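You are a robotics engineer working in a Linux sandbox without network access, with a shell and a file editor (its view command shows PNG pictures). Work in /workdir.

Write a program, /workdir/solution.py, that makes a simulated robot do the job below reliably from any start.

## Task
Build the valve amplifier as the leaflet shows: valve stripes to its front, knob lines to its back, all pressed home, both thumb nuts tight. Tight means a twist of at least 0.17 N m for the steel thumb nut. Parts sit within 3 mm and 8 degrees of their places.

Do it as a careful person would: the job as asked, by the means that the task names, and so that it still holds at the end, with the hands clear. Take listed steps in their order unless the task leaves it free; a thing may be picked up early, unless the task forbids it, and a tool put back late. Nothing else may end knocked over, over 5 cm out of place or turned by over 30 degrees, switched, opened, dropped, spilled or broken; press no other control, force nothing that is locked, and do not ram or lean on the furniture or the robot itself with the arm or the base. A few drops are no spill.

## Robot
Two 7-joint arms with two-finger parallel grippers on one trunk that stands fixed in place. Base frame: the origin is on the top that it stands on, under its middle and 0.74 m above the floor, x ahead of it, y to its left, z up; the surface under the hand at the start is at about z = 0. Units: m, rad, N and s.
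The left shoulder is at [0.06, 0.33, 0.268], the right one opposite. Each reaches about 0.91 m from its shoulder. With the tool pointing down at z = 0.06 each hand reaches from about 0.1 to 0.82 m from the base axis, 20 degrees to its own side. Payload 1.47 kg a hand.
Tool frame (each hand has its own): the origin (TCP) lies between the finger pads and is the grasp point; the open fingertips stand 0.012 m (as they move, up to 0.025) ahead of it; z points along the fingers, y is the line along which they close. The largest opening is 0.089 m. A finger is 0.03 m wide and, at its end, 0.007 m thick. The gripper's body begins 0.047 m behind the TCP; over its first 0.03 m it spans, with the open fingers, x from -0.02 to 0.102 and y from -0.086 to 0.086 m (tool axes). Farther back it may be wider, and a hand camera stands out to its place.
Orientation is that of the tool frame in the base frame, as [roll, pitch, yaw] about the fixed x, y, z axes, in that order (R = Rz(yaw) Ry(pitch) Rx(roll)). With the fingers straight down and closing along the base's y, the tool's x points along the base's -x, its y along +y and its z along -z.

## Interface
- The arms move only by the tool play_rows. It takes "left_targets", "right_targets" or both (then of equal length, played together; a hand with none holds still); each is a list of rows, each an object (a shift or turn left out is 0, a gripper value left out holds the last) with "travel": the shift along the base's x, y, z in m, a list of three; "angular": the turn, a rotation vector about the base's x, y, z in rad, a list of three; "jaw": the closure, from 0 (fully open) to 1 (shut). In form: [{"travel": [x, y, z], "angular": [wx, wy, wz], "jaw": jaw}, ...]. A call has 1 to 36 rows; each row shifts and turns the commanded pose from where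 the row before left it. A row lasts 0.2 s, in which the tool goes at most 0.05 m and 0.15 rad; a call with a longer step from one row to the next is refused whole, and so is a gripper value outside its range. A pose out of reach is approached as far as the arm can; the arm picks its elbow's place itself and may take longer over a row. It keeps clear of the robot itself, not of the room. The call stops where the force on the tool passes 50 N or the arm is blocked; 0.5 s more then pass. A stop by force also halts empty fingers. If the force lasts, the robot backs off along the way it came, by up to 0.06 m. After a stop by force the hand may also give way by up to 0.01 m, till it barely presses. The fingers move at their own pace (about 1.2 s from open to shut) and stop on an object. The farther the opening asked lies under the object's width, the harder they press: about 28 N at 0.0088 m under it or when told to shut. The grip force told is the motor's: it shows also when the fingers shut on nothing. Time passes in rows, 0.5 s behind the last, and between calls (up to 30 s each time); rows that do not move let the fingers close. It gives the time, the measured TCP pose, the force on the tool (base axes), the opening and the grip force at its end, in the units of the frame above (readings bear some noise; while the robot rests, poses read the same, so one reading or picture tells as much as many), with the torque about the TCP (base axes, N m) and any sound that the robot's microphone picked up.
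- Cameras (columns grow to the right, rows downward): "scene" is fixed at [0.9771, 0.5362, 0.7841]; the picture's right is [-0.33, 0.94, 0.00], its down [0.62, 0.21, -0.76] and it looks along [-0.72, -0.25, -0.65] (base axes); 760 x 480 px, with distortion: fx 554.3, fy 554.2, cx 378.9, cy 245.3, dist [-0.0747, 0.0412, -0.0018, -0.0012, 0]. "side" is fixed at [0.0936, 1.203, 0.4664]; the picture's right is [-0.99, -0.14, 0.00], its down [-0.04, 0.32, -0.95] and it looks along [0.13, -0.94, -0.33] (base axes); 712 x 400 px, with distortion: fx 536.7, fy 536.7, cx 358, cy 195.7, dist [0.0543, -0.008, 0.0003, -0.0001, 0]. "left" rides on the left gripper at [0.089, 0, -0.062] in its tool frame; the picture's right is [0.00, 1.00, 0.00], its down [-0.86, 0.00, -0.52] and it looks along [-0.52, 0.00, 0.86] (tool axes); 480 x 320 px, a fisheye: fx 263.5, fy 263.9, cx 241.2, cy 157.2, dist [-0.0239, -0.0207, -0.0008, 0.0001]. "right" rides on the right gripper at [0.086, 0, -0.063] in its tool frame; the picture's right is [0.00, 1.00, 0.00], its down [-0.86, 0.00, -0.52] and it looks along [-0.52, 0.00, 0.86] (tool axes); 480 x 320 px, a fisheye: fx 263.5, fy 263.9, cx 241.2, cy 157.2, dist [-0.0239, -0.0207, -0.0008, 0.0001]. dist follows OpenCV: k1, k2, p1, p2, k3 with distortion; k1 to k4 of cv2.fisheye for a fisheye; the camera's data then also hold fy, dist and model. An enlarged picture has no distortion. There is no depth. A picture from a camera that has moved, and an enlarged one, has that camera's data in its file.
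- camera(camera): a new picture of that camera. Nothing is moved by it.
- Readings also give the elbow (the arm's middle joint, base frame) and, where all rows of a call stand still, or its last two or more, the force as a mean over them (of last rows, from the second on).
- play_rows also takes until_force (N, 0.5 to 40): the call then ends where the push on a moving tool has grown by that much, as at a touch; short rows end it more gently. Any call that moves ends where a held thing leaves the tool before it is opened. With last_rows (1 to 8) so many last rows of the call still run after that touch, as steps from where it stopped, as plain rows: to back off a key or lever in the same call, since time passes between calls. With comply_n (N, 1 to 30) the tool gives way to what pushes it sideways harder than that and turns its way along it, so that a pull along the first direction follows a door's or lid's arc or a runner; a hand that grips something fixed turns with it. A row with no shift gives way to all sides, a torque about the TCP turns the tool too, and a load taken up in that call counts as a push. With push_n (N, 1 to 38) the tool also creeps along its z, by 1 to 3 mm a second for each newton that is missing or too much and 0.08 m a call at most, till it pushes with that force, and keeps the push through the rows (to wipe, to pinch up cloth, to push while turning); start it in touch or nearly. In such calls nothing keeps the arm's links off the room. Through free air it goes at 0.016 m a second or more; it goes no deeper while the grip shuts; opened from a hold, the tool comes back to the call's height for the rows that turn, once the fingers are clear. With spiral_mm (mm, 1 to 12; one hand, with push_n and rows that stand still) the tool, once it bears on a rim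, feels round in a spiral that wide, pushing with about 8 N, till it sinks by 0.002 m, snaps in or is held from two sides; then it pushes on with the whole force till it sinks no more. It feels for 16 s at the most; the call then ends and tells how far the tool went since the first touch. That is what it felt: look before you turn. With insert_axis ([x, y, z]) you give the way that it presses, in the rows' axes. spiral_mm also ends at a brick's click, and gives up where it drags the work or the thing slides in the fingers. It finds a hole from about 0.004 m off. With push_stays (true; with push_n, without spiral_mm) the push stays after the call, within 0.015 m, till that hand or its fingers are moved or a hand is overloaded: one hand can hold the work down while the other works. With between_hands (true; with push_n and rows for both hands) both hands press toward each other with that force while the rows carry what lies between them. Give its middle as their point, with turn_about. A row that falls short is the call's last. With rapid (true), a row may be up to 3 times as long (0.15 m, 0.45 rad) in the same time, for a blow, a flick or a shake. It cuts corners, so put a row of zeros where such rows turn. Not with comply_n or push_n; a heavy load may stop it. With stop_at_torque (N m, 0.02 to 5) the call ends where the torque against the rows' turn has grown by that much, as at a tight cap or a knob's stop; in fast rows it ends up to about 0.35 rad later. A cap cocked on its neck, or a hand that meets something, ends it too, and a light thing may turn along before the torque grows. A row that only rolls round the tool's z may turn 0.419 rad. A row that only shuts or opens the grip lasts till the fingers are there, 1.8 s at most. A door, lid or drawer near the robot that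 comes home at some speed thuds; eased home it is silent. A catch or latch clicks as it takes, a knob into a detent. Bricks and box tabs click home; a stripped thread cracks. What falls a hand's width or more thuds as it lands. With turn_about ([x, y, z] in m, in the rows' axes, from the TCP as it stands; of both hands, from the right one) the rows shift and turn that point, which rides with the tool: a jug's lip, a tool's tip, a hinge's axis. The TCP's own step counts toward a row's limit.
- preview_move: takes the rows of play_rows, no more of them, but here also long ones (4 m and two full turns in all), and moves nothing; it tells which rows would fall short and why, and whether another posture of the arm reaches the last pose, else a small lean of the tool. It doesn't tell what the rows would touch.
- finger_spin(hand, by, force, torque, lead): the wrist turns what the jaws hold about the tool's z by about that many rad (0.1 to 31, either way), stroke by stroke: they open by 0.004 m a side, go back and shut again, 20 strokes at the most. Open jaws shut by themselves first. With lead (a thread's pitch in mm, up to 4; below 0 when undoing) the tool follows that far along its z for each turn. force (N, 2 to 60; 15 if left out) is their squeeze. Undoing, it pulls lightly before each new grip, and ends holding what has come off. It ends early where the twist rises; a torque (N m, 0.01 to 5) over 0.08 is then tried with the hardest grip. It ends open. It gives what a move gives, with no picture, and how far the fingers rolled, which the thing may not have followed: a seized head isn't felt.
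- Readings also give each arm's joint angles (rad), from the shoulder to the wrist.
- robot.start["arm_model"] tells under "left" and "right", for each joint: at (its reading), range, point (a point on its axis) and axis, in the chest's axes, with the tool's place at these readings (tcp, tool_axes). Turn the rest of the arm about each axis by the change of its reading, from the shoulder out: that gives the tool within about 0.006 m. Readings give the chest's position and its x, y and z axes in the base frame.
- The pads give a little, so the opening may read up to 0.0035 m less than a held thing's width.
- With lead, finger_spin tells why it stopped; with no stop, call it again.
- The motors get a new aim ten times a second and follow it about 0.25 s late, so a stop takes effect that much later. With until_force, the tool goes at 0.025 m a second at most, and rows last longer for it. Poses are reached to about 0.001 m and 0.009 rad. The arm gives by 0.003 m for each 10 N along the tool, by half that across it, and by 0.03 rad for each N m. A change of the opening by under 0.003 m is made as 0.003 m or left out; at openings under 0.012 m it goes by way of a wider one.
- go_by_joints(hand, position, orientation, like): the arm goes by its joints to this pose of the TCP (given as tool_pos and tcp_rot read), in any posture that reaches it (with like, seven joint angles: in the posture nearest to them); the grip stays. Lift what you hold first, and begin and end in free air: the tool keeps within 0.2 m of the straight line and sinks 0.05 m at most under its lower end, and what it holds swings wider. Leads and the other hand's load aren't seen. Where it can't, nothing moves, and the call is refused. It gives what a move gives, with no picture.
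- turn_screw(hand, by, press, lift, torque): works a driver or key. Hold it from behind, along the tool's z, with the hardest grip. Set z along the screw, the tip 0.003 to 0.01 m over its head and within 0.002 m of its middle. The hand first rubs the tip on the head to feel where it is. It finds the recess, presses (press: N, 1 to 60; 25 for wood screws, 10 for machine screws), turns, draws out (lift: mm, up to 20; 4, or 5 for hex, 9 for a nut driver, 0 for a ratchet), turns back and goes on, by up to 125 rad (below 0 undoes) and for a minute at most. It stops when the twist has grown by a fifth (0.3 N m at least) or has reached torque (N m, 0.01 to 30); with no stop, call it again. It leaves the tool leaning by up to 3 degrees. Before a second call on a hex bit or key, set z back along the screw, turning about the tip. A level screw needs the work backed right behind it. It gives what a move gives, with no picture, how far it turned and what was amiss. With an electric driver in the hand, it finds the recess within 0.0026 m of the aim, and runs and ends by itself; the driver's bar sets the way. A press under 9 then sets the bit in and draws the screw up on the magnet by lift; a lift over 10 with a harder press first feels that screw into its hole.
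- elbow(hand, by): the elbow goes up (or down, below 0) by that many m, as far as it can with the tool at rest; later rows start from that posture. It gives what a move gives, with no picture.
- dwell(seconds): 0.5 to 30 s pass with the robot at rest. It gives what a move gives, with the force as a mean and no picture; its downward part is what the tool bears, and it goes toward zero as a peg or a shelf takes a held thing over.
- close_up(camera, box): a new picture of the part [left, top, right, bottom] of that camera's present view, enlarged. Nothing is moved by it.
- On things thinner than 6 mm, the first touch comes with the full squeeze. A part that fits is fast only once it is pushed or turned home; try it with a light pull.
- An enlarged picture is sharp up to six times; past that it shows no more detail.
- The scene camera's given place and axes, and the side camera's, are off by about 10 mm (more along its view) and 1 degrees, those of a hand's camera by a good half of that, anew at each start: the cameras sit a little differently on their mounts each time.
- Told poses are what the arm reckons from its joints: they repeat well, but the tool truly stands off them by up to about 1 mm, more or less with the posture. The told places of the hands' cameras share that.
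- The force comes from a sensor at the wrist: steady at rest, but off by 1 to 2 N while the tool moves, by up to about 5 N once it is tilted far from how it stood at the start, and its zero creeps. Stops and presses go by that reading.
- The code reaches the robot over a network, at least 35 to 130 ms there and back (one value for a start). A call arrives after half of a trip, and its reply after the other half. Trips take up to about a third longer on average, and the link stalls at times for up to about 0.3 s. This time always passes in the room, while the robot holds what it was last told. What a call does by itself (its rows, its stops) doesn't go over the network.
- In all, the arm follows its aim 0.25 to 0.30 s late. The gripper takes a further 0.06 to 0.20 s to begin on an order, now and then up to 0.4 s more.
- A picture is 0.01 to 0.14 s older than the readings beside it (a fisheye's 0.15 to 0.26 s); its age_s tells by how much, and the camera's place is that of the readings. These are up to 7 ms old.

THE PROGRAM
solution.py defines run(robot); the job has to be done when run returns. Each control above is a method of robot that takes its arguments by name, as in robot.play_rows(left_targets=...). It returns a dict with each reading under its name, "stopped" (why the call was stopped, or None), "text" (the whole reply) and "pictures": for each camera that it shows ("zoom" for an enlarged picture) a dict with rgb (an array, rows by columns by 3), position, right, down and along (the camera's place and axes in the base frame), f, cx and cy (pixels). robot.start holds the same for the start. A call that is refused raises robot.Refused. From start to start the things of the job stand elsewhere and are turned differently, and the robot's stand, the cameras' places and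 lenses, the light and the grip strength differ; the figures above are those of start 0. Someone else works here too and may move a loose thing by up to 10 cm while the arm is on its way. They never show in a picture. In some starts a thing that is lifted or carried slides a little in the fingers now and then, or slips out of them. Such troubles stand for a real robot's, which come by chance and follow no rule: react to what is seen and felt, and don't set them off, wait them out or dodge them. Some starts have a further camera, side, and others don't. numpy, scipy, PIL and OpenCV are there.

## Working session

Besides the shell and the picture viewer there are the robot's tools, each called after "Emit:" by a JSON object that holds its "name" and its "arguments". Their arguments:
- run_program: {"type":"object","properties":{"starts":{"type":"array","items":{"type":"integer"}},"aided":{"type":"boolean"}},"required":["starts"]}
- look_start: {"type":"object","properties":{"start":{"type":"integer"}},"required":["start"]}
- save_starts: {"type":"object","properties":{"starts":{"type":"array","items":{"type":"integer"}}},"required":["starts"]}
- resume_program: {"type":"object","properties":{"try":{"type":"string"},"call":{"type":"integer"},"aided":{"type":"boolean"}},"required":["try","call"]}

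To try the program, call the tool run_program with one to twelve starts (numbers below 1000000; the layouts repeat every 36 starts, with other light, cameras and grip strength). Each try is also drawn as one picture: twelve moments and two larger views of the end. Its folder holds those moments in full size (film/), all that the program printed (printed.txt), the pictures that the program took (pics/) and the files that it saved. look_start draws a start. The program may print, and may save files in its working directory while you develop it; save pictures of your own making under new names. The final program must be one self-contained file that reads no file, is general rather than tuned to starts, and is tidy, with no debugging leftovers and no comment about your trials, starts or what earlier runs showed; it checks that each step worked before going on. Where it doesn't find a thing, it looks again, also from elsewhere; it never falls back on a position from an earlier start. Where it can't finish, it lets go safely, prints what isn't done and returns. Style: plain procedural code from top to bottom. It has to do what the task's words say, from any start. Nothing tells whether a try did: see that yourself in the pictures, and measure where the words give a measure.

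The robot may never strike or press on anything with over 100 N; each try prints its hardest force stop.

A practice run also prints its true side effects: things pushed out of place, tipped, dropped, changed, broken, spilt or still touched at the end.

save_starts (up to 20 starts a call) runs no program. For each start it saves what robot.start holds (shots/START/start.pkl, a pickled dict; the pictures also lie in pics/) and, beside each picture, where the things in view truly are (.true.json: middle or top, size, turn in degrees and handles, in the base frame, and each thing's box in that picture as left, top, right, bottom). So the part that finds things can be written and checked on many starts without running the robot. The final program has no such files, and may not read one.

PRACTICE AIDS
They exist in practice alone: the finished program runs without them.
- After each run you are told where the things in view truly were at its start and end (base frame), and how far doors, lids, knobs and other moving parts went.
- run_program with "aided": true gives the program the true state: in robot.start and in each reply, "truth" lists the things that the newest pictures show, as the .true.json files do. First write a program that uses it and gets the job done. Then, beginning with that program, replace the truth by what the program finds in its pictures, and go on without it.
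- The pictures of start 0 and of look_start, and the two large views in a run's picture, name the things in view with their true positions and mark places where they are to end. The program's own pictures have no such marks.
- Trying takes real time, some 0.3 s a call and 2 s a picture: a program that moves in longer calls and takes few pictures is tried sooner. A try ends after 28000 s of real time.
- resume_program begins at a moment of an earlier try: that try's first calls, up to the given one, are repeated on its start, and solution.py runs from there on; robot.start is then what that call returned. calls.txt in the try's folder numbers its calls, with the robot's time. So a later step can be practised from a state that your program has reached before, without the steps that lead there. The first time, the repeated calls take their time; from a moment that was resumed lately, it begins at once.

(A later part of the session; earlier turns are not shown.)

Emit:
{"name": "run_program", "arguments": {"starts": [316,317,318,319,320,321,323,324,325,326,327,341]}}

```text
start 316: the program ran to its end; ended at 984 s after 394 calls; force stops 0; side effects: none; picture: runs/040_start316/film.png
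truly, at the start (base frame, m): amplifier chassis middle [0.342, 0.181, 0.085], turned -88.0 degrees; valve shield middle [0.624, 0.473, 0.033], turned 119.0 degrees; valve shield middle [0.429, 0.442, 0.042], turned -1.0 degrees; valve guard middle [0.37, -0.165, 0.031], turned 0.0 degrees; short valve middle [0.259, 0.486, 0.047], turned -68.0 degrees; short valve middle [0.338, 0.572, 0.047], turned -123.0 degrees; tall valve middle [0.263, 0.576, 0.055], turned -83.0 degrees; tall valve middle [0.406, 0.524, 0.055], turned -108.0 degrees; fat valve middle [0.333, 0.483, 0.058], turned -58.0 degrees; cream knob middle [0.27, -0.03, 0.018], turned -60.0 degrees; cream knob middle [0.27, -0.09, 0.018], turned -110.0 degrees; cream knob middle [0.35, -0.03, 0.018], turned -130.0 degrees; red lamp cap middle [0.35, -0.09, 0.018], turned -90.0 degrees; steel thumb nut middle [0.47, -0.03, 0.018], turned -90.0 degrees; steel thumb nut middle [0.478, -0.103, 0.018], turned 104.0 degrees; valve board middle [0.366, 0.526, 0.011], turned -93.0 degrees
truly, at the end (base frame, m): amplifier chassis middle [0.342, 0.181, 0.085], turned -88.0 degrees; valve shield middle [0.339, 0.233, 0.085], turned 99.0 degrees; valve shield middle [0.338, 0.285, 0.085], turned -32.0 degrees; valve guard middle [0.342, 0.18, 0.161], turned 92.0 degrees; short valve middle [0.338, 0.285, 0.09], turned -89.0 degrees; short valve middle [0.34, 0.233, 0.09], turned -87.0 degrees; tall valve middle [0.344, 0.129, 0.098], turned -89.0 degrees; tall valve middle [0.342, 0.181, 0.098], turned -88.0 degrees; fat valve middle [0.346, 0.077, 0.101], turned -88.0 degrees; cream knob middle [0.278, 0.231, 0.064], turned -88.0 degrees; cream knob middle [0.28, 0.178, 0.064], turned -89.0 degrees;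 cream knob middle [0.276, 0.284, 0.064], turned -88.0 degrees; red lamp cap middle [0.283, 0.101, 0.064], turned -80.0 degrees; steel thumb nut middle [0.337, 0.326, 0.166], turned -70.0 degrees; steel thumb nut middle [0.347, 0.036, 0.166], turned 63.0 degrees; yellow synth plug middle [0.32, 0.726, 0.007], turned -90.0 degrees
right thumb nut: the left hand could not rise: stopped in row 2 (left hand): the held thing left the tool; the commanded pose is now the measured one
The amplifier is built.

start 317: the program ran to its end; ended at 999 s after 385 calls; force stops 0; side effects: none; picture: runs/040_start317/film.png
truly, at the start (base frame, m): amplifier chassis middle [0.281, 0.185, 0.085], turned -91.0 degrees; valve shield middle [0.547, 0.574, 0.033], turned 120.0 degrees; valve shield middle [0.435, 0.29, 0.033], turned 135.0 degrees; valve guard middle [0.32, -0.165, 0.031], turned 0.0 degrees; short valve middle [0.215, 0.455, 0.047], turned -65.0 degrees; short valve middle [0.29, 0.545, 0.047], turned -120.0 degrees; tall valve middle [0.215, 0.545, 0.055], turned -80.0 degrees; tall valve middle [0.36, 0.5, 0.055], turned -105.0 degrees; fat valve middle [0.29, 0.455, 0.058], turned -55.0 degrees; cream knob middle [0.22, -0.03, 0.018], turned -60.0 degrees; cream knob middle [0.22, -0.09, 0.018], turned -110.0 degrees; cream knob middle [0.3, -0.03, 0.018], turned -130.0 degrees; red lamp cap middle [0.3, -0.09, 0.018], turned -90.0 degrees; steel thumb nut middle [0.431, -0.015, 0.018], turned 89.0 degrees; steel thumb nut middle [0.42, -0.09, 0.018], turned -90.0 degrees; amplifier leaflet middle [0.587, 0.203, 0.133], turned -88.0 degrees
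truly, at the end (base frame, m): amplifier chassis middle [0.281, 0.185, 0.085], turned -91.0 degrees; valve shield middle [0.282, 0.237, 0.085], turned 70.0 degrees; valve shield middle [0.282, 0.289, 0.085], turned -165.0 degrees; valve guard middle [0.281, 0.184, 0.161], turned 90.0 degrees; short valve middle [0.282, 0.289, 0.09], turned -93.0 degrees; short valve middle [0.282, 0.237, 0.09], turned -90.0 degrees; tall valve middle [0.281, 0.133, 0.098], turned -92.0 degrees; tall valve middle [0.281, 0.185, 0.098], turned -91.0 degrees; fat valve middle [0.28, 0.081, 0.101], turned -92.0 degrees; cream knob middle [0.22, 0.237, 0.064], turned -90.0 degrees; cream knob middle [0.219, 0.184, 0.064], turned -90.0 degrees; cream knob middle [0.22, 0.29, 0.064], turned -91.0 degrees; red lamp cap middle [0.218, 0.107, 0.064], turned -80.0 degrees; steel thumb nut middle [0.283, 0.33, 0.166], turned 160.0 degrees; steel thumb nut middle [0.28, 0.04, 0.166], turned -113.0 degrees; yellow synth plug middle [0.27, 0.727, 0.007], turned -90.0 degrees
left thumb nut: the fingers missed the nut
The amplifier is built.

start 318: the program ran to its end; ended at 1003 s after 388 calls; force stops 0; side effects: none; picture: runs/040_start318/film.png
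truly, at the start (base frame, m): amplifier chassis middle [0.278, 0.191, 0.085], turned -90.0 degrees; valve shield middle [0.399, 0.432, 0.042], turned -172.0 degrees; valve shield middle [0.338, 0.605, 0.042], turned 93.0 degrees; valve guard middle [0.317, -0.151, 0.031], turned -1.0 degrees; short valve middle [0.209, 0.473, 0.047], turned -63.0 degrees; short valve middle [0.281, 0.565, 0.047], turned -118.0 degrees; tall valve middle [0.206, 0.563, 0.055], turned -78.0 degrees; tall valve middle [0.353, 0.523, 0.055], turned -103.0 degrees; fat valve middle [0.284, 0.475, 0.058], turned -53.0 degrees; cream knob middle [0.219, -0.015, 0.018], turned -61.0 degrees; cream knob middle [0.209, -0.092, 0.018], turned 143.0 degrees; cream knob middle [0.299, -0.016, 0.018], turned -131.0 degrees; red lamp cap middle [0.298, -0.076, 0.018], turned -91.0 degrees; steel thumb nut middle [0.437, -0.022, 0.018], turned -159.0 degrees; steel thumb nut middle [0.418, -0.078, 0.018], turned -91.0 degrees; amplifier leaflet middle [0.608, 0.222, 0.133], turned -89.0 degrees
truly, at the end (base frame, m): amplifier chassis middle [0.278, 0.191, 0.085], turned -90.0 degrees; valve shield middle [0.28, 0.295, 0.085], turned 157.0 degrees; valve shield middle [0.279, 0.243, 0.085], turned 22.0 degrees; valve guard middle [0.278, 0.191, 0.161], turned 90.0 degrees; short valve middle [0.279, 0.295, 0.09], turned -89.0 degrees; short valve middle [0.278, 0.243, 0.09], turned -90.0 degrees; tall valve middle [0.278, 0.139, 0.098], turned -92.0 degrees; tall valve middle [0.278, 0.191, 0.098], turned -91.0 degrees; fat valve middle [0.278, 0.087, 0.101], turned -92.0 degrees; cream knob middle [0.216, 0.243, 0.064], turned -89.0 degrees; cream knob middle [0.216, 0.19, 0.064], turned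 -91.0 degrees; cream knob middle [0.217, 0.296, 0.064], turned -90.0 degrees; red lamp cap middle [0.216, 0.113, 0.064], turned -84.0 degrees; steel thumb nut middle [0.279, 0.336, 0.166], turned -128.0 degrees; steel thumb nut middle [0.277, 0.046, 0.166], turned -109.0 degrees; yellow synth plug middle [0.27, 0.727, 0.007], turned -90.0 degrees
The amplifier is built.

start 319: the program ran to its end; ended at 1017 s after 395 calls; force stops 0; side effects: none; picture: runs/040_start319/film.png
truly, at the start (base frame, m): amplifier chassis middle [0.273, 0.209, 0.085], turned -92.0 degrees; valve shield middle [0.424, 0.297, 0.033], turned -43.0 degrees; valve shield middle [0.434, 0.102, 0.033], turned -178.0 degrees; valve guard middle [0.32, -0.165, 0.031], turned 0.0 degrees; short valve middle [0.215, 0.455, 0.047], turned -65.0 degrees; short valve middle [0.29, 0.545, 0.047], turned -120.0 degrees; tall valve middle [0.215, 0.545, 0.055], turned -80.0 degrees; tall valve middle [0.36, 0.5, 0.055], turned -105.0 degrees; fat valve middle [0.29, 0.455, 0.058], turned -55.0 degrees; cream knob middle [0.22, -0.03, 0.018], turned -60.0 degrees; cream knob middle [0.22, -0.09, 0.018], turned -110.0 degrees; cream knob middle [0.3, -0.03, 0.018], turned -130.0 degrees; red lamp cap middle [0.3, -0.09, 0.018], turned -90.0 degrees; steel thumb nut middle [0.429, -0.015, 0.018], turned 89.0 degrees; steel thumb nut middle [0.42, -0.09, 0.018], turned -90.0 degrees; valve board middle [0.32, 0.5, 0.011], turned -90.0 degrees
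truly, at the end (base frame, m): amplifier chassis middle [0.273, 0.209, 0.085], turned -92.0 degrees; valve shield middle [0.277, 0.314, 0.085], turned 26.0 degrees; valve shield middle [0.275, 0.262, 0.085], turned -159.0 degrees; valve guard middle [0.274, 0.209, 0.161], turned 88.0 degrees; short valve middle [0.277, 0.313, 0.09], turned -92.0 degrees; short valve middle [0.275, 0.261, 0.09], turned -92.0 degrees; tall valve middle [0.272, 0.157, 0.098], turned -93.0 degrees; tall valve middle [0.273, 0.209, 0.098], turned -92.0 degrees; fat valve middle [0.27, 0.105, 0.101], turned -93.0 degrees; cream knob middle [0.215, 0.316, 0.064], turned -92.0 degrees; cream knob middle [0.211, 0.21, 0.064], turned -91.0 degrees; cream knob middle [0.213, 0.263, 0.064], turned -92.0 degrees; red lamp cap middle [0.209, 0.133, 0.064], turned -78.0 degrees; steel thumb nut middle [0.278, 0.354, 0.166], turned 116.0 degrees; steel thumb nut middle [0.269, 0.064, 0.166], turned -110.0 degrees; red synth plug middle [0.27, 0.68, 0.007], turned -90.0 degrees
GAIN knob: the knob is not where it was
The amplifier is built.

start 320: the program ran to its end; ended at 1010 s after 369 calls; force stops 0; side effects: none; picture: runs/040_start320/film.png
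truly, at the start (base frame, m): amplifier chassis middle [0.297, 0.19, 0.085], turned -87.0 degrees; valve shield middle [0.412, 0.572, 0.042], turned -124.0 degrees; valve shield middle [0.435, 0.406, 0.042], turned 24.0 degrees; valve guard middle [0.316, -0.166, 0.031], turned 4.0 degrees; short valve middle [0.211, 0.45, 0.047], turned -66.0 degrees; short valve middle [0.288, 0.539, 0.047], turned -121.0 degrees; tall valve middle [0.213, 0.54, 0.055], turned -81.0 degrees; tall valve middle [0.357, 0.493, 0.055], turned -106.0 degrees; fat valve middle [0.286, 0.449, 0.058], turned -56.0 degrees; cream knob middle [0.206, -0.039, 0.018], turned -56.0 degrees; cream knob middle [0.225, -0.112, 0.018], turned -106.0 degrees; cream knob middle [0.286, -0.033, 0.018], turned -126.0 degrees; red lamp cap middle [0.29, -0.093, 0.018], turned -86.0 degrees; steel thumb nut middle [0.406, -0.024, 0.018], turned -86.0 degrees; steel thumb nut middle [0.431, -0.096, 0.018], turned -180.0 degrees; yellow synth plug middle [0.27, 0.727, 0.007], turned -90.0 degrees
truly, at the end (base frame, m): amplifier chassis middle [0.297, 0.19, 0.085], turned -87.0 degrees; valve shield middle [0.294, 0.242, 0.085], turned -174.0 degrees; valve shield middle [0.292, 0.294, 0.085], turned 4.0 degrees; valve guard middle [0.297, 0.19, 0.161], turned 93.0 degrees; short valve middle [0.292, 0.294, 0.09], turned -87.0 degrees; short valve middle [0.294, 0.242, 0.09], turned -87.0 degrees; tall valve middle [0.299, 0.138, 0.098], turned -88.0 degrees; tall valve middle [0.297, 0.19, 0.098], turned -87.0 degrees; fat valve middle [0.302, 0.086, 0.101], turned -86.0 degrees; cream knob middle [0.232, 0.239, 0.064], turned -87.0 degrees; cream knob middle [0.235, 0.186, 0.064], turned -86.0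 degrees; cream knob middle [0.23, 0.292, 0.064], turned -87.0 degrees; red lamp cap middle [0.239, 0.109, 0.064], turned -75.0 degrees; steel thumb nut middle [0.29, 0.335, 0.166], turned -60.0 degrees; steel thumb nut middle [0.304, 0.045, 0.166], turned 157.0 degrees; yellow synth plug middle [0.27, 0.727, 0.007], turned -90.0 degrees
The amplifier is built.

start 321: the program ran to its end; ended at 1031 s after 392 calls; force stops 0; side effects: none; picture: runs/040_start321/film.png
truly, at the start (base frame, m): amplifier chassis middle [0.306, 0.203, 0.085], turned -75.0 degrees; valve shield middle [0.38, 0.435, 0.042], turned -117.0 degrees; valve shield middle [0.542, 0.468, 0.033], turned -77.0 degrees; valve guard middle [0.32, -0.165, 0.031], turned 0.0 degrees; short valve middle [0.208, 0.465, 0.047], turned -66.0 degrees; short valve middle [0.284, 0.553, 0.047], turned -121.0 degrees; tall valve middle [0.209, 0.555, 0.055], turned -81.0 degrees; tall valve middle [0.354, 0.507, 0.055], turned -106.0 degrees; fat valve middle [0.283, 0.463, 0.058], turned -56.0 degrees; cream knob middle [0.22, -0.03, 0.018], turned -60.0 degrees; cream knob middle [0.22, -0.09, 0.018], turned -110.0 degrees; cream knob middle [0.3, -0.03, 0.018], turned -130.0 degrees; red lamp cap middle [0.3, -0.09, 0.018], turned -90.0 degrees; steel thumb nut middle [0.435, -0.036, 0.018], turned -100.0 degrees; steel thumb nut middle [0.42, -0.09, 0.018], turned -90.0 degrees; knob board middle [0.32, -0.105, 0.013], turned -90.0 degrees
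truly, at the end (base frame, m): amplifier chassis middle [0.306, 0.203, 0.085], turned -75.0 degrees; valve shield middle [0.279, 0.303, 0.085], turned -147.0 degrees; valve shield middle [0.291, 0.252, 0.085], turned -108.0 degrees; valve guard middle [0.307, 0.202, 0.161], turned 105.0 degrees; short valve middle [0.279, 0.303, 0.09], turned -75.0 degrees; short valve middle [0.292, 0.253, 0.09], turned -73.0 degrees; tall valve middle [0.319, 0.153, 0.098], turned -75.0 degrees; tall valve middle [0.306, 0.203, 0.098], turned -75.0 degrees; fat valve middle [0.333, 0.102, 0.101], turned -75.0 degrees; cream knob middle [0.232, 0.237, 0.064], turned -74.0 degrees; cream knob middle [0.246, 0.186, 0.064], turned -75.0 degrees; cream knob middle [0.218, 0.288, 0.064], turned -75.0 degrees; red lamp cap middle [0.266, 0.111, 0.064], turned -80.0 degrees; steel thumb nut middle [0.268, 0.343, 0.166], turned -54.0 degrees; steel thumb nut middle [0.343, 0.063, 0.166], turned -100.0 degrees; yellow synth plug middle [0.27, 0.726, 0.007], turned -90.0 degrees
The amplifier is built.

start 323: the program ran to its end; ended at 1120 s after 440 calls; force stops 0; side effects: none; picture: runs/040_start323/film.png
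truly, at the start (base frame, m): amplifier chassis middle [0.268, 0.187, 0.085], turned -88.0 degrees; valve shield middle [0.335, 0.667, 0.023], turned 178.0 degrees; valve shield middle [0.458, 0.297, 0.033], turned 173.0 degrees; valve guard middle [0.32, -0.165, 0.031], turned 0.0 degrees; short valve middle [0.215, 0.455, 0.047], turned -65.0 degrees; short valve middle [0.29, 0.545, 0.047], turned -120.0 degrees; tall valve middle [0.215, 0.545, 0.055], turned -80.0 degrees; tall valve middle [0.36, 0.5, 0.055], turned -105.0 degrees; fat valve middle [0.29, 0.455, 0.058], turned -55.0 degrees; cream knob middle [0.204, -0.043, 0.018], turned -72.0 degrees; cream knob middle [0.22, -0.09, 0.018], turned -110.0 degrees; cream knob middle [0.3, -0.03, 0.018], turned -130.0 degrees; red lamp cap middle [0.3, -0.09, 0.018], turned -90.0 degrees; steel thumb nut middle [0.42, -0.03, 0.018], turned -90.0 degrees; steel thumb nut middle [0.42, -0.09, 0.018], turned -90.0 degrees; yellow synth plug middle [0.27, 0.726, 0.007], turned -90.0 degrees
truly, at the end (base frame, m): amplifier chassis middle [0.269, 0.187, 0.085], turned -88.0 degrees; valve shield middle [0.268, 0.239, 0.085], turned 114.0 degrees; valve shield middle [0.265, 0.291, 0.085], turned 163.0 degrees; valve guard middle [0.267, 0.186, 0.161], turned 92.0 degrees; short valve middle [0.266, 0.291, 0.09], turned -88.0 degrees; short valve middle [0.267, 0.239, 0.09], turned -88.0 degrees; tall valve middle [0.27, 0.135, 0.098], turned -89.0 degrees; tall valve middle [0.269, 0.187, 0.098], turned -90.0 degrees; fat valve middle [0.271, 0.083, 0.101], turned -88.0 degrees; cream knob middle [0.205, 0.237, 0.064], turned -88.0 degrees; cream knob middle [0.207, 0.184, 0.064], turned -88.0 degrees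; cream knob middle [0.204, 0.29, 0.064], turned -89.0 degrees; red lamp cap middle [0.209, 0.107, 0.064], turned -90.0 degrees; steel thumb nut middle [0.265, 0.332, 0.166], turned -94.0 degrees; steel thumb nut middle [0.272, 0.042, 0.166], turned -123.0 degrees; yellow synth plug middle [0.27, 0.726, 0.007], turned -90.0 degrees
left thumb nut: the left hand could not go on: stopped in row 10 (left hand): the held thing left the tool; the commanded pose is now the measured one
The amplifier is built.

start 324: the program ran to its end; ended at 1107 s after 434 calls; force stops 0; side effects: none; picture: runs/040_start324/film.png
truly, at the start (base frame, m): amplifier chassis middle [0.275, 0.218, 0.085], turned -88.0 degrees; valve shield middle [0.424, 0.598, 0.042], turned -110.0 degrees; valve shield middle [0.427, 0.25, 0.033], turned 56.0 degrees; valve guard middle [0.32, -0.165, 0.031], turned 0.0 degrees; short valve middle [0.209, 0.458, 0.047], turned -64.0 degrees; short valve middle [0.282, 0.549, 0.047], turned -119.0 degrees; tall valve middle [0.207, 0.548, 0.055], turned -79.0 degrees; tall valve middle [0.353, 0.506, 0.055], turned -104.0 degrees; fat valve middle [0.284, 0.459, 0.058], turned -54.0 degrees; cream knob middle [0.22, -0.03, 0.018], turned -60.0 degrees; cream knob middle [0.22, -0.09, 0.018], turned -110.0 degrees; cream knob middle [0.3, -0.03, 0.018], turned -130.0 degrees; red lamp cap middle [0.3, -0.09, 0.018], turned -90.0 degrees; steel thumb nut middle [0.42, -0.03, 0.018], turned -90.0 degrees; steel thumb nut middle [0.42, -0.09, 0.018], turned -90.0 degrees; knob board middle [0.32, -0.105, 0.013], turned -90.0 degrees
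truly, at the end (base frame, m): amplifier chassis middle [0.275, 0.218, 0.085], turned -88.0 degrees; valve shield middle [0.273, 0.271, 0.085], turned 76.0 degrees; valve shield middle [0.271, 0.323, 0.085], turned 121.0 degrees; valve guard middle [0.274, 0.219, 0.161], turned 92.0 degrees; short valve middle [0.27, 0.322, 0.09], turned -88.0 degrees; short valve middle [0.273, 0.27, 0.09], turned -87.0 degrees; tall valve middle [0.277, 0.167, 0.098], turned -89.0 degrees; tall valve middle [0.275, 0.218, 0.098], turned -88.0 degrees; fat valve middle [0.279, 0.115, 0.101], turned -88.0 degrees; cream knob middle [0.208, 0.321, 0.064], turned -88.0 degrees; cream knob middle [0.213, 0.215, 0.064], turned -87.0 degrees; cream knob middle [0.211, 0.268, 0.064], turned -87.0 degrees; red lamp cap middle [0.216, 0.138, 0.064], turned -80.0 degrees; steel thumb nut middle [0.269, 0.363, 0.166], turned -63.0 degrees; steel thumb nut middle [0.281, 0.074, 0.166], turned -114.0 degrees; yellow synth plug middle [0.27, 0.726, 0.007], turned -90.0 degrees
GAIN knob: the knob is not where it was
second shield: the left hand could not go on: stopped in row 5 (left hand): the held thing left the tool; the commanded pose is now the measured one
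The amplifier is built.

start 325: the program ran to its end; ended at 955 s after 386 calls; force stops 0; side effects: none; picture: runs/040_start325/film.png
truly, at the start (base frame, m): amplifier chassis middle [0.279, 0.208, 0.085], turned -100.0 degrees; valve shield middle [0.392, 0.591, 0.042], turned -49.0 degrees; valve shield middle [0.533, 0.504, 0.033], turned 15.0 degrees; valve guard middle [0.32, -0.165, 0.031], turned 0.0 degrees; short valve middle [0.215, 0.455, 0.047], turned -65.0 degrees; short valve middle [0.29, 0.545, 0.047], turned -120.0 degrees; tall valve middle [0.215, 0.545, 0.055], turned -80.0 degrees; tall valve middle [0.36, 0.5, 0.055], turned -105.0 degrees; fat valve middle [0.29, 0.455, 0.058], turned -55.0 degrees; cream knob middle [0.22, -0.03, 0.018], turned -60.0 degrees; cream knob middle [0.22, -0.09, 0.018], turned -110.0 degrees; cream knob middle [0.3, -0.03, 0.018], turned -130.0 degrees; red lamp cap middle [0.3, -0.09, 0.018], turned -90.0 degrees; steel thumb nut middle [0.42, -0.03, 0.018], turned -90.0 degrees; steel thumb nut middle [0.42, -0.09, 0.018], turned -90.0 degrees; knob board middle [0.32, -0.105, 0.013], turned -90.0 degrees
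truly, at the end (base frame, m): amplifier chassis middle [0.279, 0.208, 0.085], turned -100.0 degrees; valve shield middle [0.288, 0.259, 0.085], turned -109.0 degrees; valve shield middle [0.297, 0.311, 0.085], turned -5.0 degrees; valve guard middle [0.28, 0.207, 0.161], turned 80.0 degrees; short valve middle [0.297, 0.311, 0.09], turned -100.0 degrees; short valve middle [0.288, 0.26, 0.09], turned -101.0 degrees; tall valve middle [0.27, 0.157, 0.098], turned -101.0 degrees; tall valve middle [0.279, 0.208, 0.098], turned -101.0 degrees; fat valve middle [0.262, 0.106, 0.101], turned -100.0 degrees; cream knob middle [0.227, 0.27, 0.064], turned -99.0 degrees; cream knob middle [0.218, 0.218, 0.064], turned -100.0 degrees; cream knob middle [0.236, 0.322, 0.064], turned -100.0 degrees; red lamp cap middle [0.205, 0.142, 0.064], turned -80.0 degrees; steel thumb nut middle [0.304, 0.351, 0.166], turned -62.0 degrees; steel thumb nut middle [0.255, 0.065, 0.166], turned -113.0 degrees; yellow synth plug middle [0.27, 0.727, 0.007], turned -90.0 degrees
The amplifier is built.

start 326: the program ran to its end; ended at 1054 s after 411 calls; force stops 0; side effects: none; picture: runs/040_start326/film.png
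truly, at the start (base frame, m): amplifier chassis middle [0.304, 0.204, 0.085], turned -91.0 degrees; valve shield middle [0.511, 0.518, 0.019], turned 89.0 degrees; valve shield middle [0.444, 0.326, 0.033], turned -165.0 degrees; valve guard middle [0.315, -0.152, 0.031], turned 2.0 degrees; short valve middle [0.215, 0.455, 0.047], turned -65.0 degrees; short valve middle [0.29, 0.545, 0.047], turned -120.0 degrees; tall valve middle [0.215, 0.545, 0.055], turned -80.0 degrees; tall valve middle [0.36, 0.5, 0.055], turned -105.0 degrees; fat valve middle [0.29, 0.455, 0.058], turned -55.0 degrees; cream knob middle [0.21, -0.021, 0.018], turned -58.0 degrees; cream knob middle [0.208, -0.099, 0.018], turned -152.0 degrees; cream knob middle [0.29, -0.018, 0.018], turned -128.0 degrees; red lamp cap middle [0.292, -0.078, 0.018], turned -88.0 degrees; steel thumb nut middle [0.41, -0.014, 0.018], turned -88.0 degrees; steel thumb nut middle [0.412, -0.074, 0.018], turned -88.0 degrees; knob board middle [0.312, -0.092, 0.013], turned -88.0 degrees
truly, at the end (base frame, m): amplifier chassis middle [0.304, 0.204, 0.085], turned -91.0 degrees; valve shield middle [0.305, 0.256, 0.085], turned -17.0 degrees; valve shield middle [0.305, 0.309, 0.085], turned -124.0 degrees; valve guard middle [0.304, 0.204, 0.161], turned 90.0 degrees; short valve middle [0.305, 0.308, 0.09], turned -90.0 degrees; short valve middle [0.304, 0.256, 0.09], turned -90.0 degrees; tall valve middle [0.303, 0.152, 0.098], turned -91.0 degrees; tall valve middle [0.304, 0.204, 0.098], turned -90.0 degrees; fat valve middle [0.303, 0.1, 0.101], turned -89.0 degrees; cream knob middle [0.243, 0.31, 0.064], turned -90.0 degrees; cream knob middle [0.242, 0.204, 0.064], turned -90.0 degrees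; cream knob middle [0.242, 0.257, 0.064], turned -91.0 degrees; red lamp cap middle [0.241, 0.127, 0.064], turned -77.0 degrees; steel thumb nut middle [0.305, 0.349, 0.166], turned -62.0 degrees; steel thumb nut middle [0.302, 0.059, 0.166], turned -109.0 degrees; yellow synth plug middle [0.27, 0.726, 0.007], turned -90.0 degrees
GAIN knob: the knob is not where it was
The amplifier is built.

start 327: the program ran to its end; ended at 986 s after 384 calls; force stops 0; side effects: none; picture: runs/040_start327/film.png
truly, at the start (base frame, m): amplifier chassis middle [0.314, 0.19, 0.085], turned -81.0 degrees; valve shield middle [0.462, 0.575, 0.042], turned -76.0 degrees; valve shield middle [0.439, 0.427, 0.042], turned -114.0 degrees; valve guard middle [0.37, -0.165, 0.031], turned 0.0 degrees; short valve middle [0.265, 0.455, 0.047], turned -65.0 degrees; short valve middle [0.34, 0.545, 0.047], turned -120.0 degrees; tall valve middle [0.265, 0.545, 0.055], turned -80.0 degrees; tall valve middle [0.41, 0.5, 0.055], turned -105.0 degrees; fat valve middle [0.34, 0.455, 0.058], turned -55.0 degrees; cream knob middle [0.27, -0.03, 0.018], turned -60.0 degrees; cream knob middle [0.252, -0.11, 0.018], turned 14.0 degrees; cream knob middle [0.35, -0.03, 0.018], turned -130.0 degrees; red lamp cap middle [0.35, -0.09, 0.018], turned -90.0 degrees; steel thumb nut middle [0.47, -0.03, 0.018], turned -90.0 degrees; steel thumb nut middle [0.47, -0.09, 0.018], turned -90.0 degrees; knob board middle [0.37, -0.105, 0.013], turned -90.0 degrees
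truly, at the end (base frame, m): amplifier chassis middle [0.314, 0.19, 0.085], turned -81.0 degrees; valve shield middle [0.306, 0.241, 0.085], turned -126.0 degrees; valve shield middle [0.298, 0.293, 0.085], turned -134.0 degrees; valve guard middle [0.314, 0.189, 0.161], turned 99.0 degrees; short valve middle [0.298, 0.293, 0.09], turned -81.0 degrees; short valve middle [0.306, 0.241, 0.09], turned -82.0 degrees; tall valve middle [0.321, 0.139, 0.098], turned -82.0 degrees; tall valve middle [0.314, 0.19, 0.098], turned -82.0 degrees; fat valve middle [0.329, 0.087, 0.101], turned -81.0 degrees; cream knob middle [0.237, 0.284, 0.064], turned -80.0 degrees; cream knob middle [0.253, 0.18, 0.064], turned -81.0 degrees; cream knob middle [0.245, 0.232, 0.064], turned -81.0 degrees; red lamp cap middle [0.264, 0.104, 0.064], turned -80.0 degrees; steel thumb nut middle [0.292, 0.333, 0.166], turned -73.0 degrees; steel thumb nut middle [0.336, 0.047, 0.166], turned -117.0 degrees; yellow synth plug middle [0.32, 0.726, 0.007], turned -90.0 degrees
The amplifier is built.

start 341: the program ran to its end; ended at 1099 s after 420 calls; force stops 0; side effects: none; picture: runs/040_start341/film.png
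truly, at the start (base frame, m): amplifier chassis middle [0.273, 0.192, 0.085], turned -102.0 degrees; valve shield middle [0.407, 0.641, 0.022], turned 177.0 degrees; valve shield middle [0.456, 0.48, 0.042], turned -110.0 degrees; valve guard middle [0.32, -0.165, 0.031], turned 0.0 degrees; short valve middle [0.212, 0.45, 0.047], turned -64.0 degrees; short valve middle [0.286, 0.541, 0.047], turned -119.0 degrees; tall valve middle [0.211, 0.54, 0.055], turned -79.0 degrees; tall valve middle [0.356, 0.497, 0.055], turned -104.0 degrees; fat valve middle [0.287, 0.451, 0.058], turned -54.0 degrees; cream knob middle [0.22, -0.03, 0.018], turned -60.0 degrees; cream knob middle [0.232, -0.102, 0.018], turned 173.0 degrees; cream knob middle [0.3, -0.03, 0.018], turned -130.0 degrees; red lamp cap middle [0.3, -0.09, 0.018], turned -90.0 degrees; steel thumb nut middle [0.42, -0.03, 0.018], turned -90.0 degrees; steel thumb nut middle [0.42, -0.09, 0.018], turned -90.0 degrees; amplifier leaflet middle [0.583, 0.181, 0.133], turned -89.0 degrees
truly, at the end (base frame, m): amplifier chassis middle [0.273, 0.192, 0.085], turned -102.0 degrees; valve shield middle [0.284, 0.242, 0.085], turned -56.0 degrees; valve shield middle [0.294, 0.293, 0.085], turned -140.0 degrees; valve guard middle [0.274, 0.19, 0.161], turned 78.0 degrees; short valve middle [0.294, 0.293, 0.09], turned -102.0 degrees; short valve middle [0.283, 0.242, 0.09], turned -101.0 degrees; tall valve middle [0.262, 0.141, 0.098], turned -103.0 degrees; tall valve middle [0.273, 0.192, 0.098], turned -102.0 degrees; fat valve middle [0.251, 0.09, 0.101], turned -102.0 degrees; cream knob middle [0.223, 0.255, 0.064], turned -101.0 degrees; cream knob middle [0.212, 0.203, 0.064], turned -102.0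 degrees; cream knob middle [0.234, 0.307, 0.064], turned -102.0 degrees; red lamp cap middle [0.196, 0.128, 0.064], turned -89.0 degrees; steel thumb nut middle [0.303, 0.333, 0.166], turned -62.0 degrees; steel thumb nut middle [0.243, 0.05, 0.166], turned -122.0 degrees; yellow synth plug middle [0.27, 0.727, 0.007], turned -90.0 degrees
The amplifier is built.
```

View /workdir/runs/040_start323/film.png

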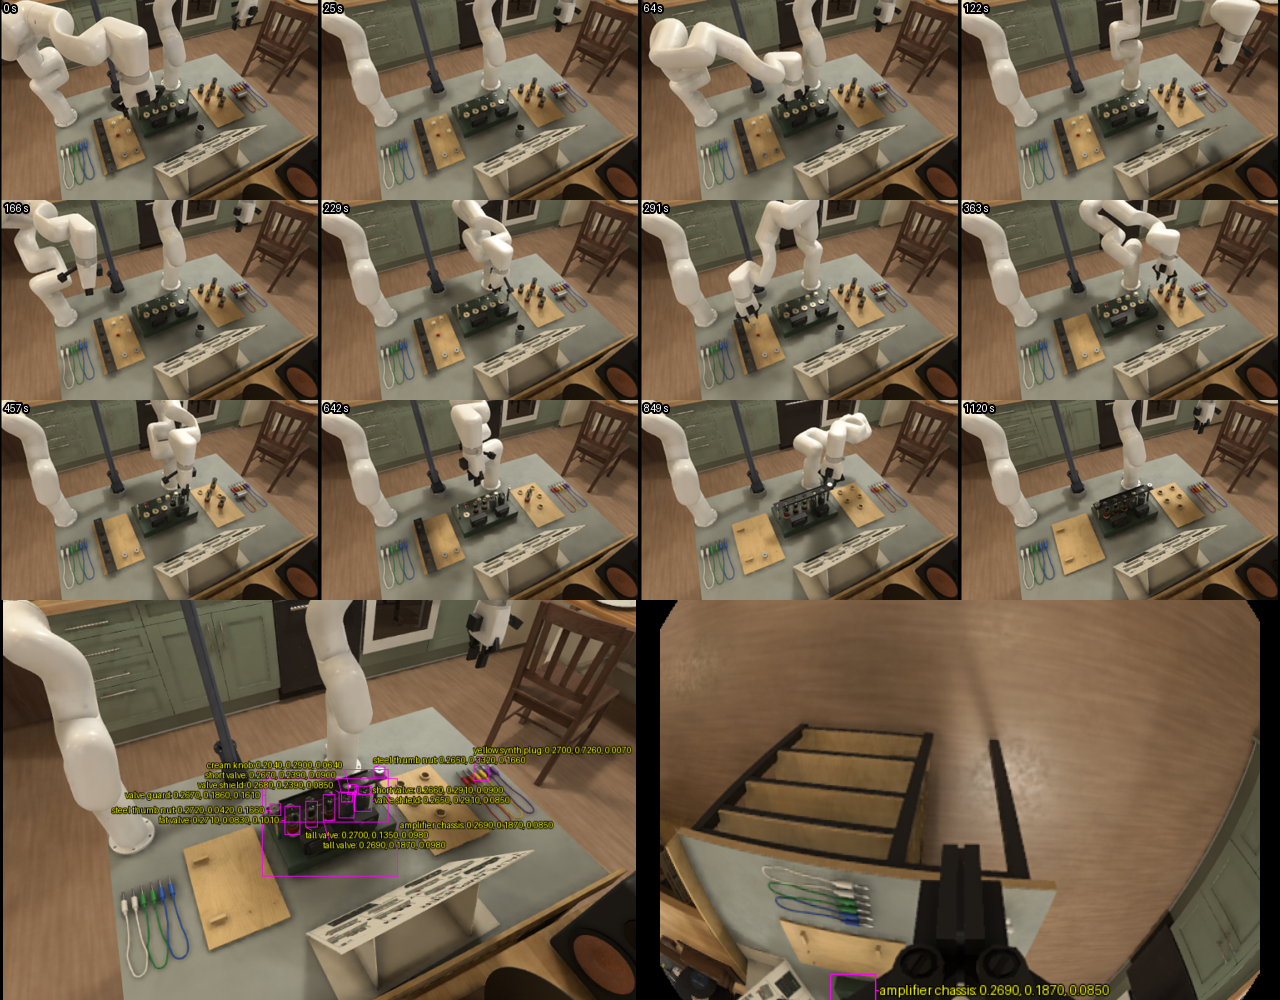

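```bash
cd /workdir; cmp solution.py old/final_040.py && echo same; for r in runs/040_*; do echo $r $(grep -c finger_spin $r/calls.txt) $(tail -1 $r/printed.txt); done
```

```text
same
runs/040_start316 5 The amplifier is built.
runs/040_start317 5 The amplifier is built.
runs/040_start318 5 The amplifier is built.
runs/040_start319 5 The amplifier is built.
runs/040_start320 5 The amplifier is built.
runs/040_start321 5 The amplifier is built.
runs/040_start323 5 The amplifier is built.
runs/040_start324 5 The amplifier is built.
runs/040_start325 4 The amplifier is built.
runs/040_start326 5 The amplifier is built.
runs/040_start327 5 The amplifier is built.
runs/040_start341 4 The amplifier is built.
```

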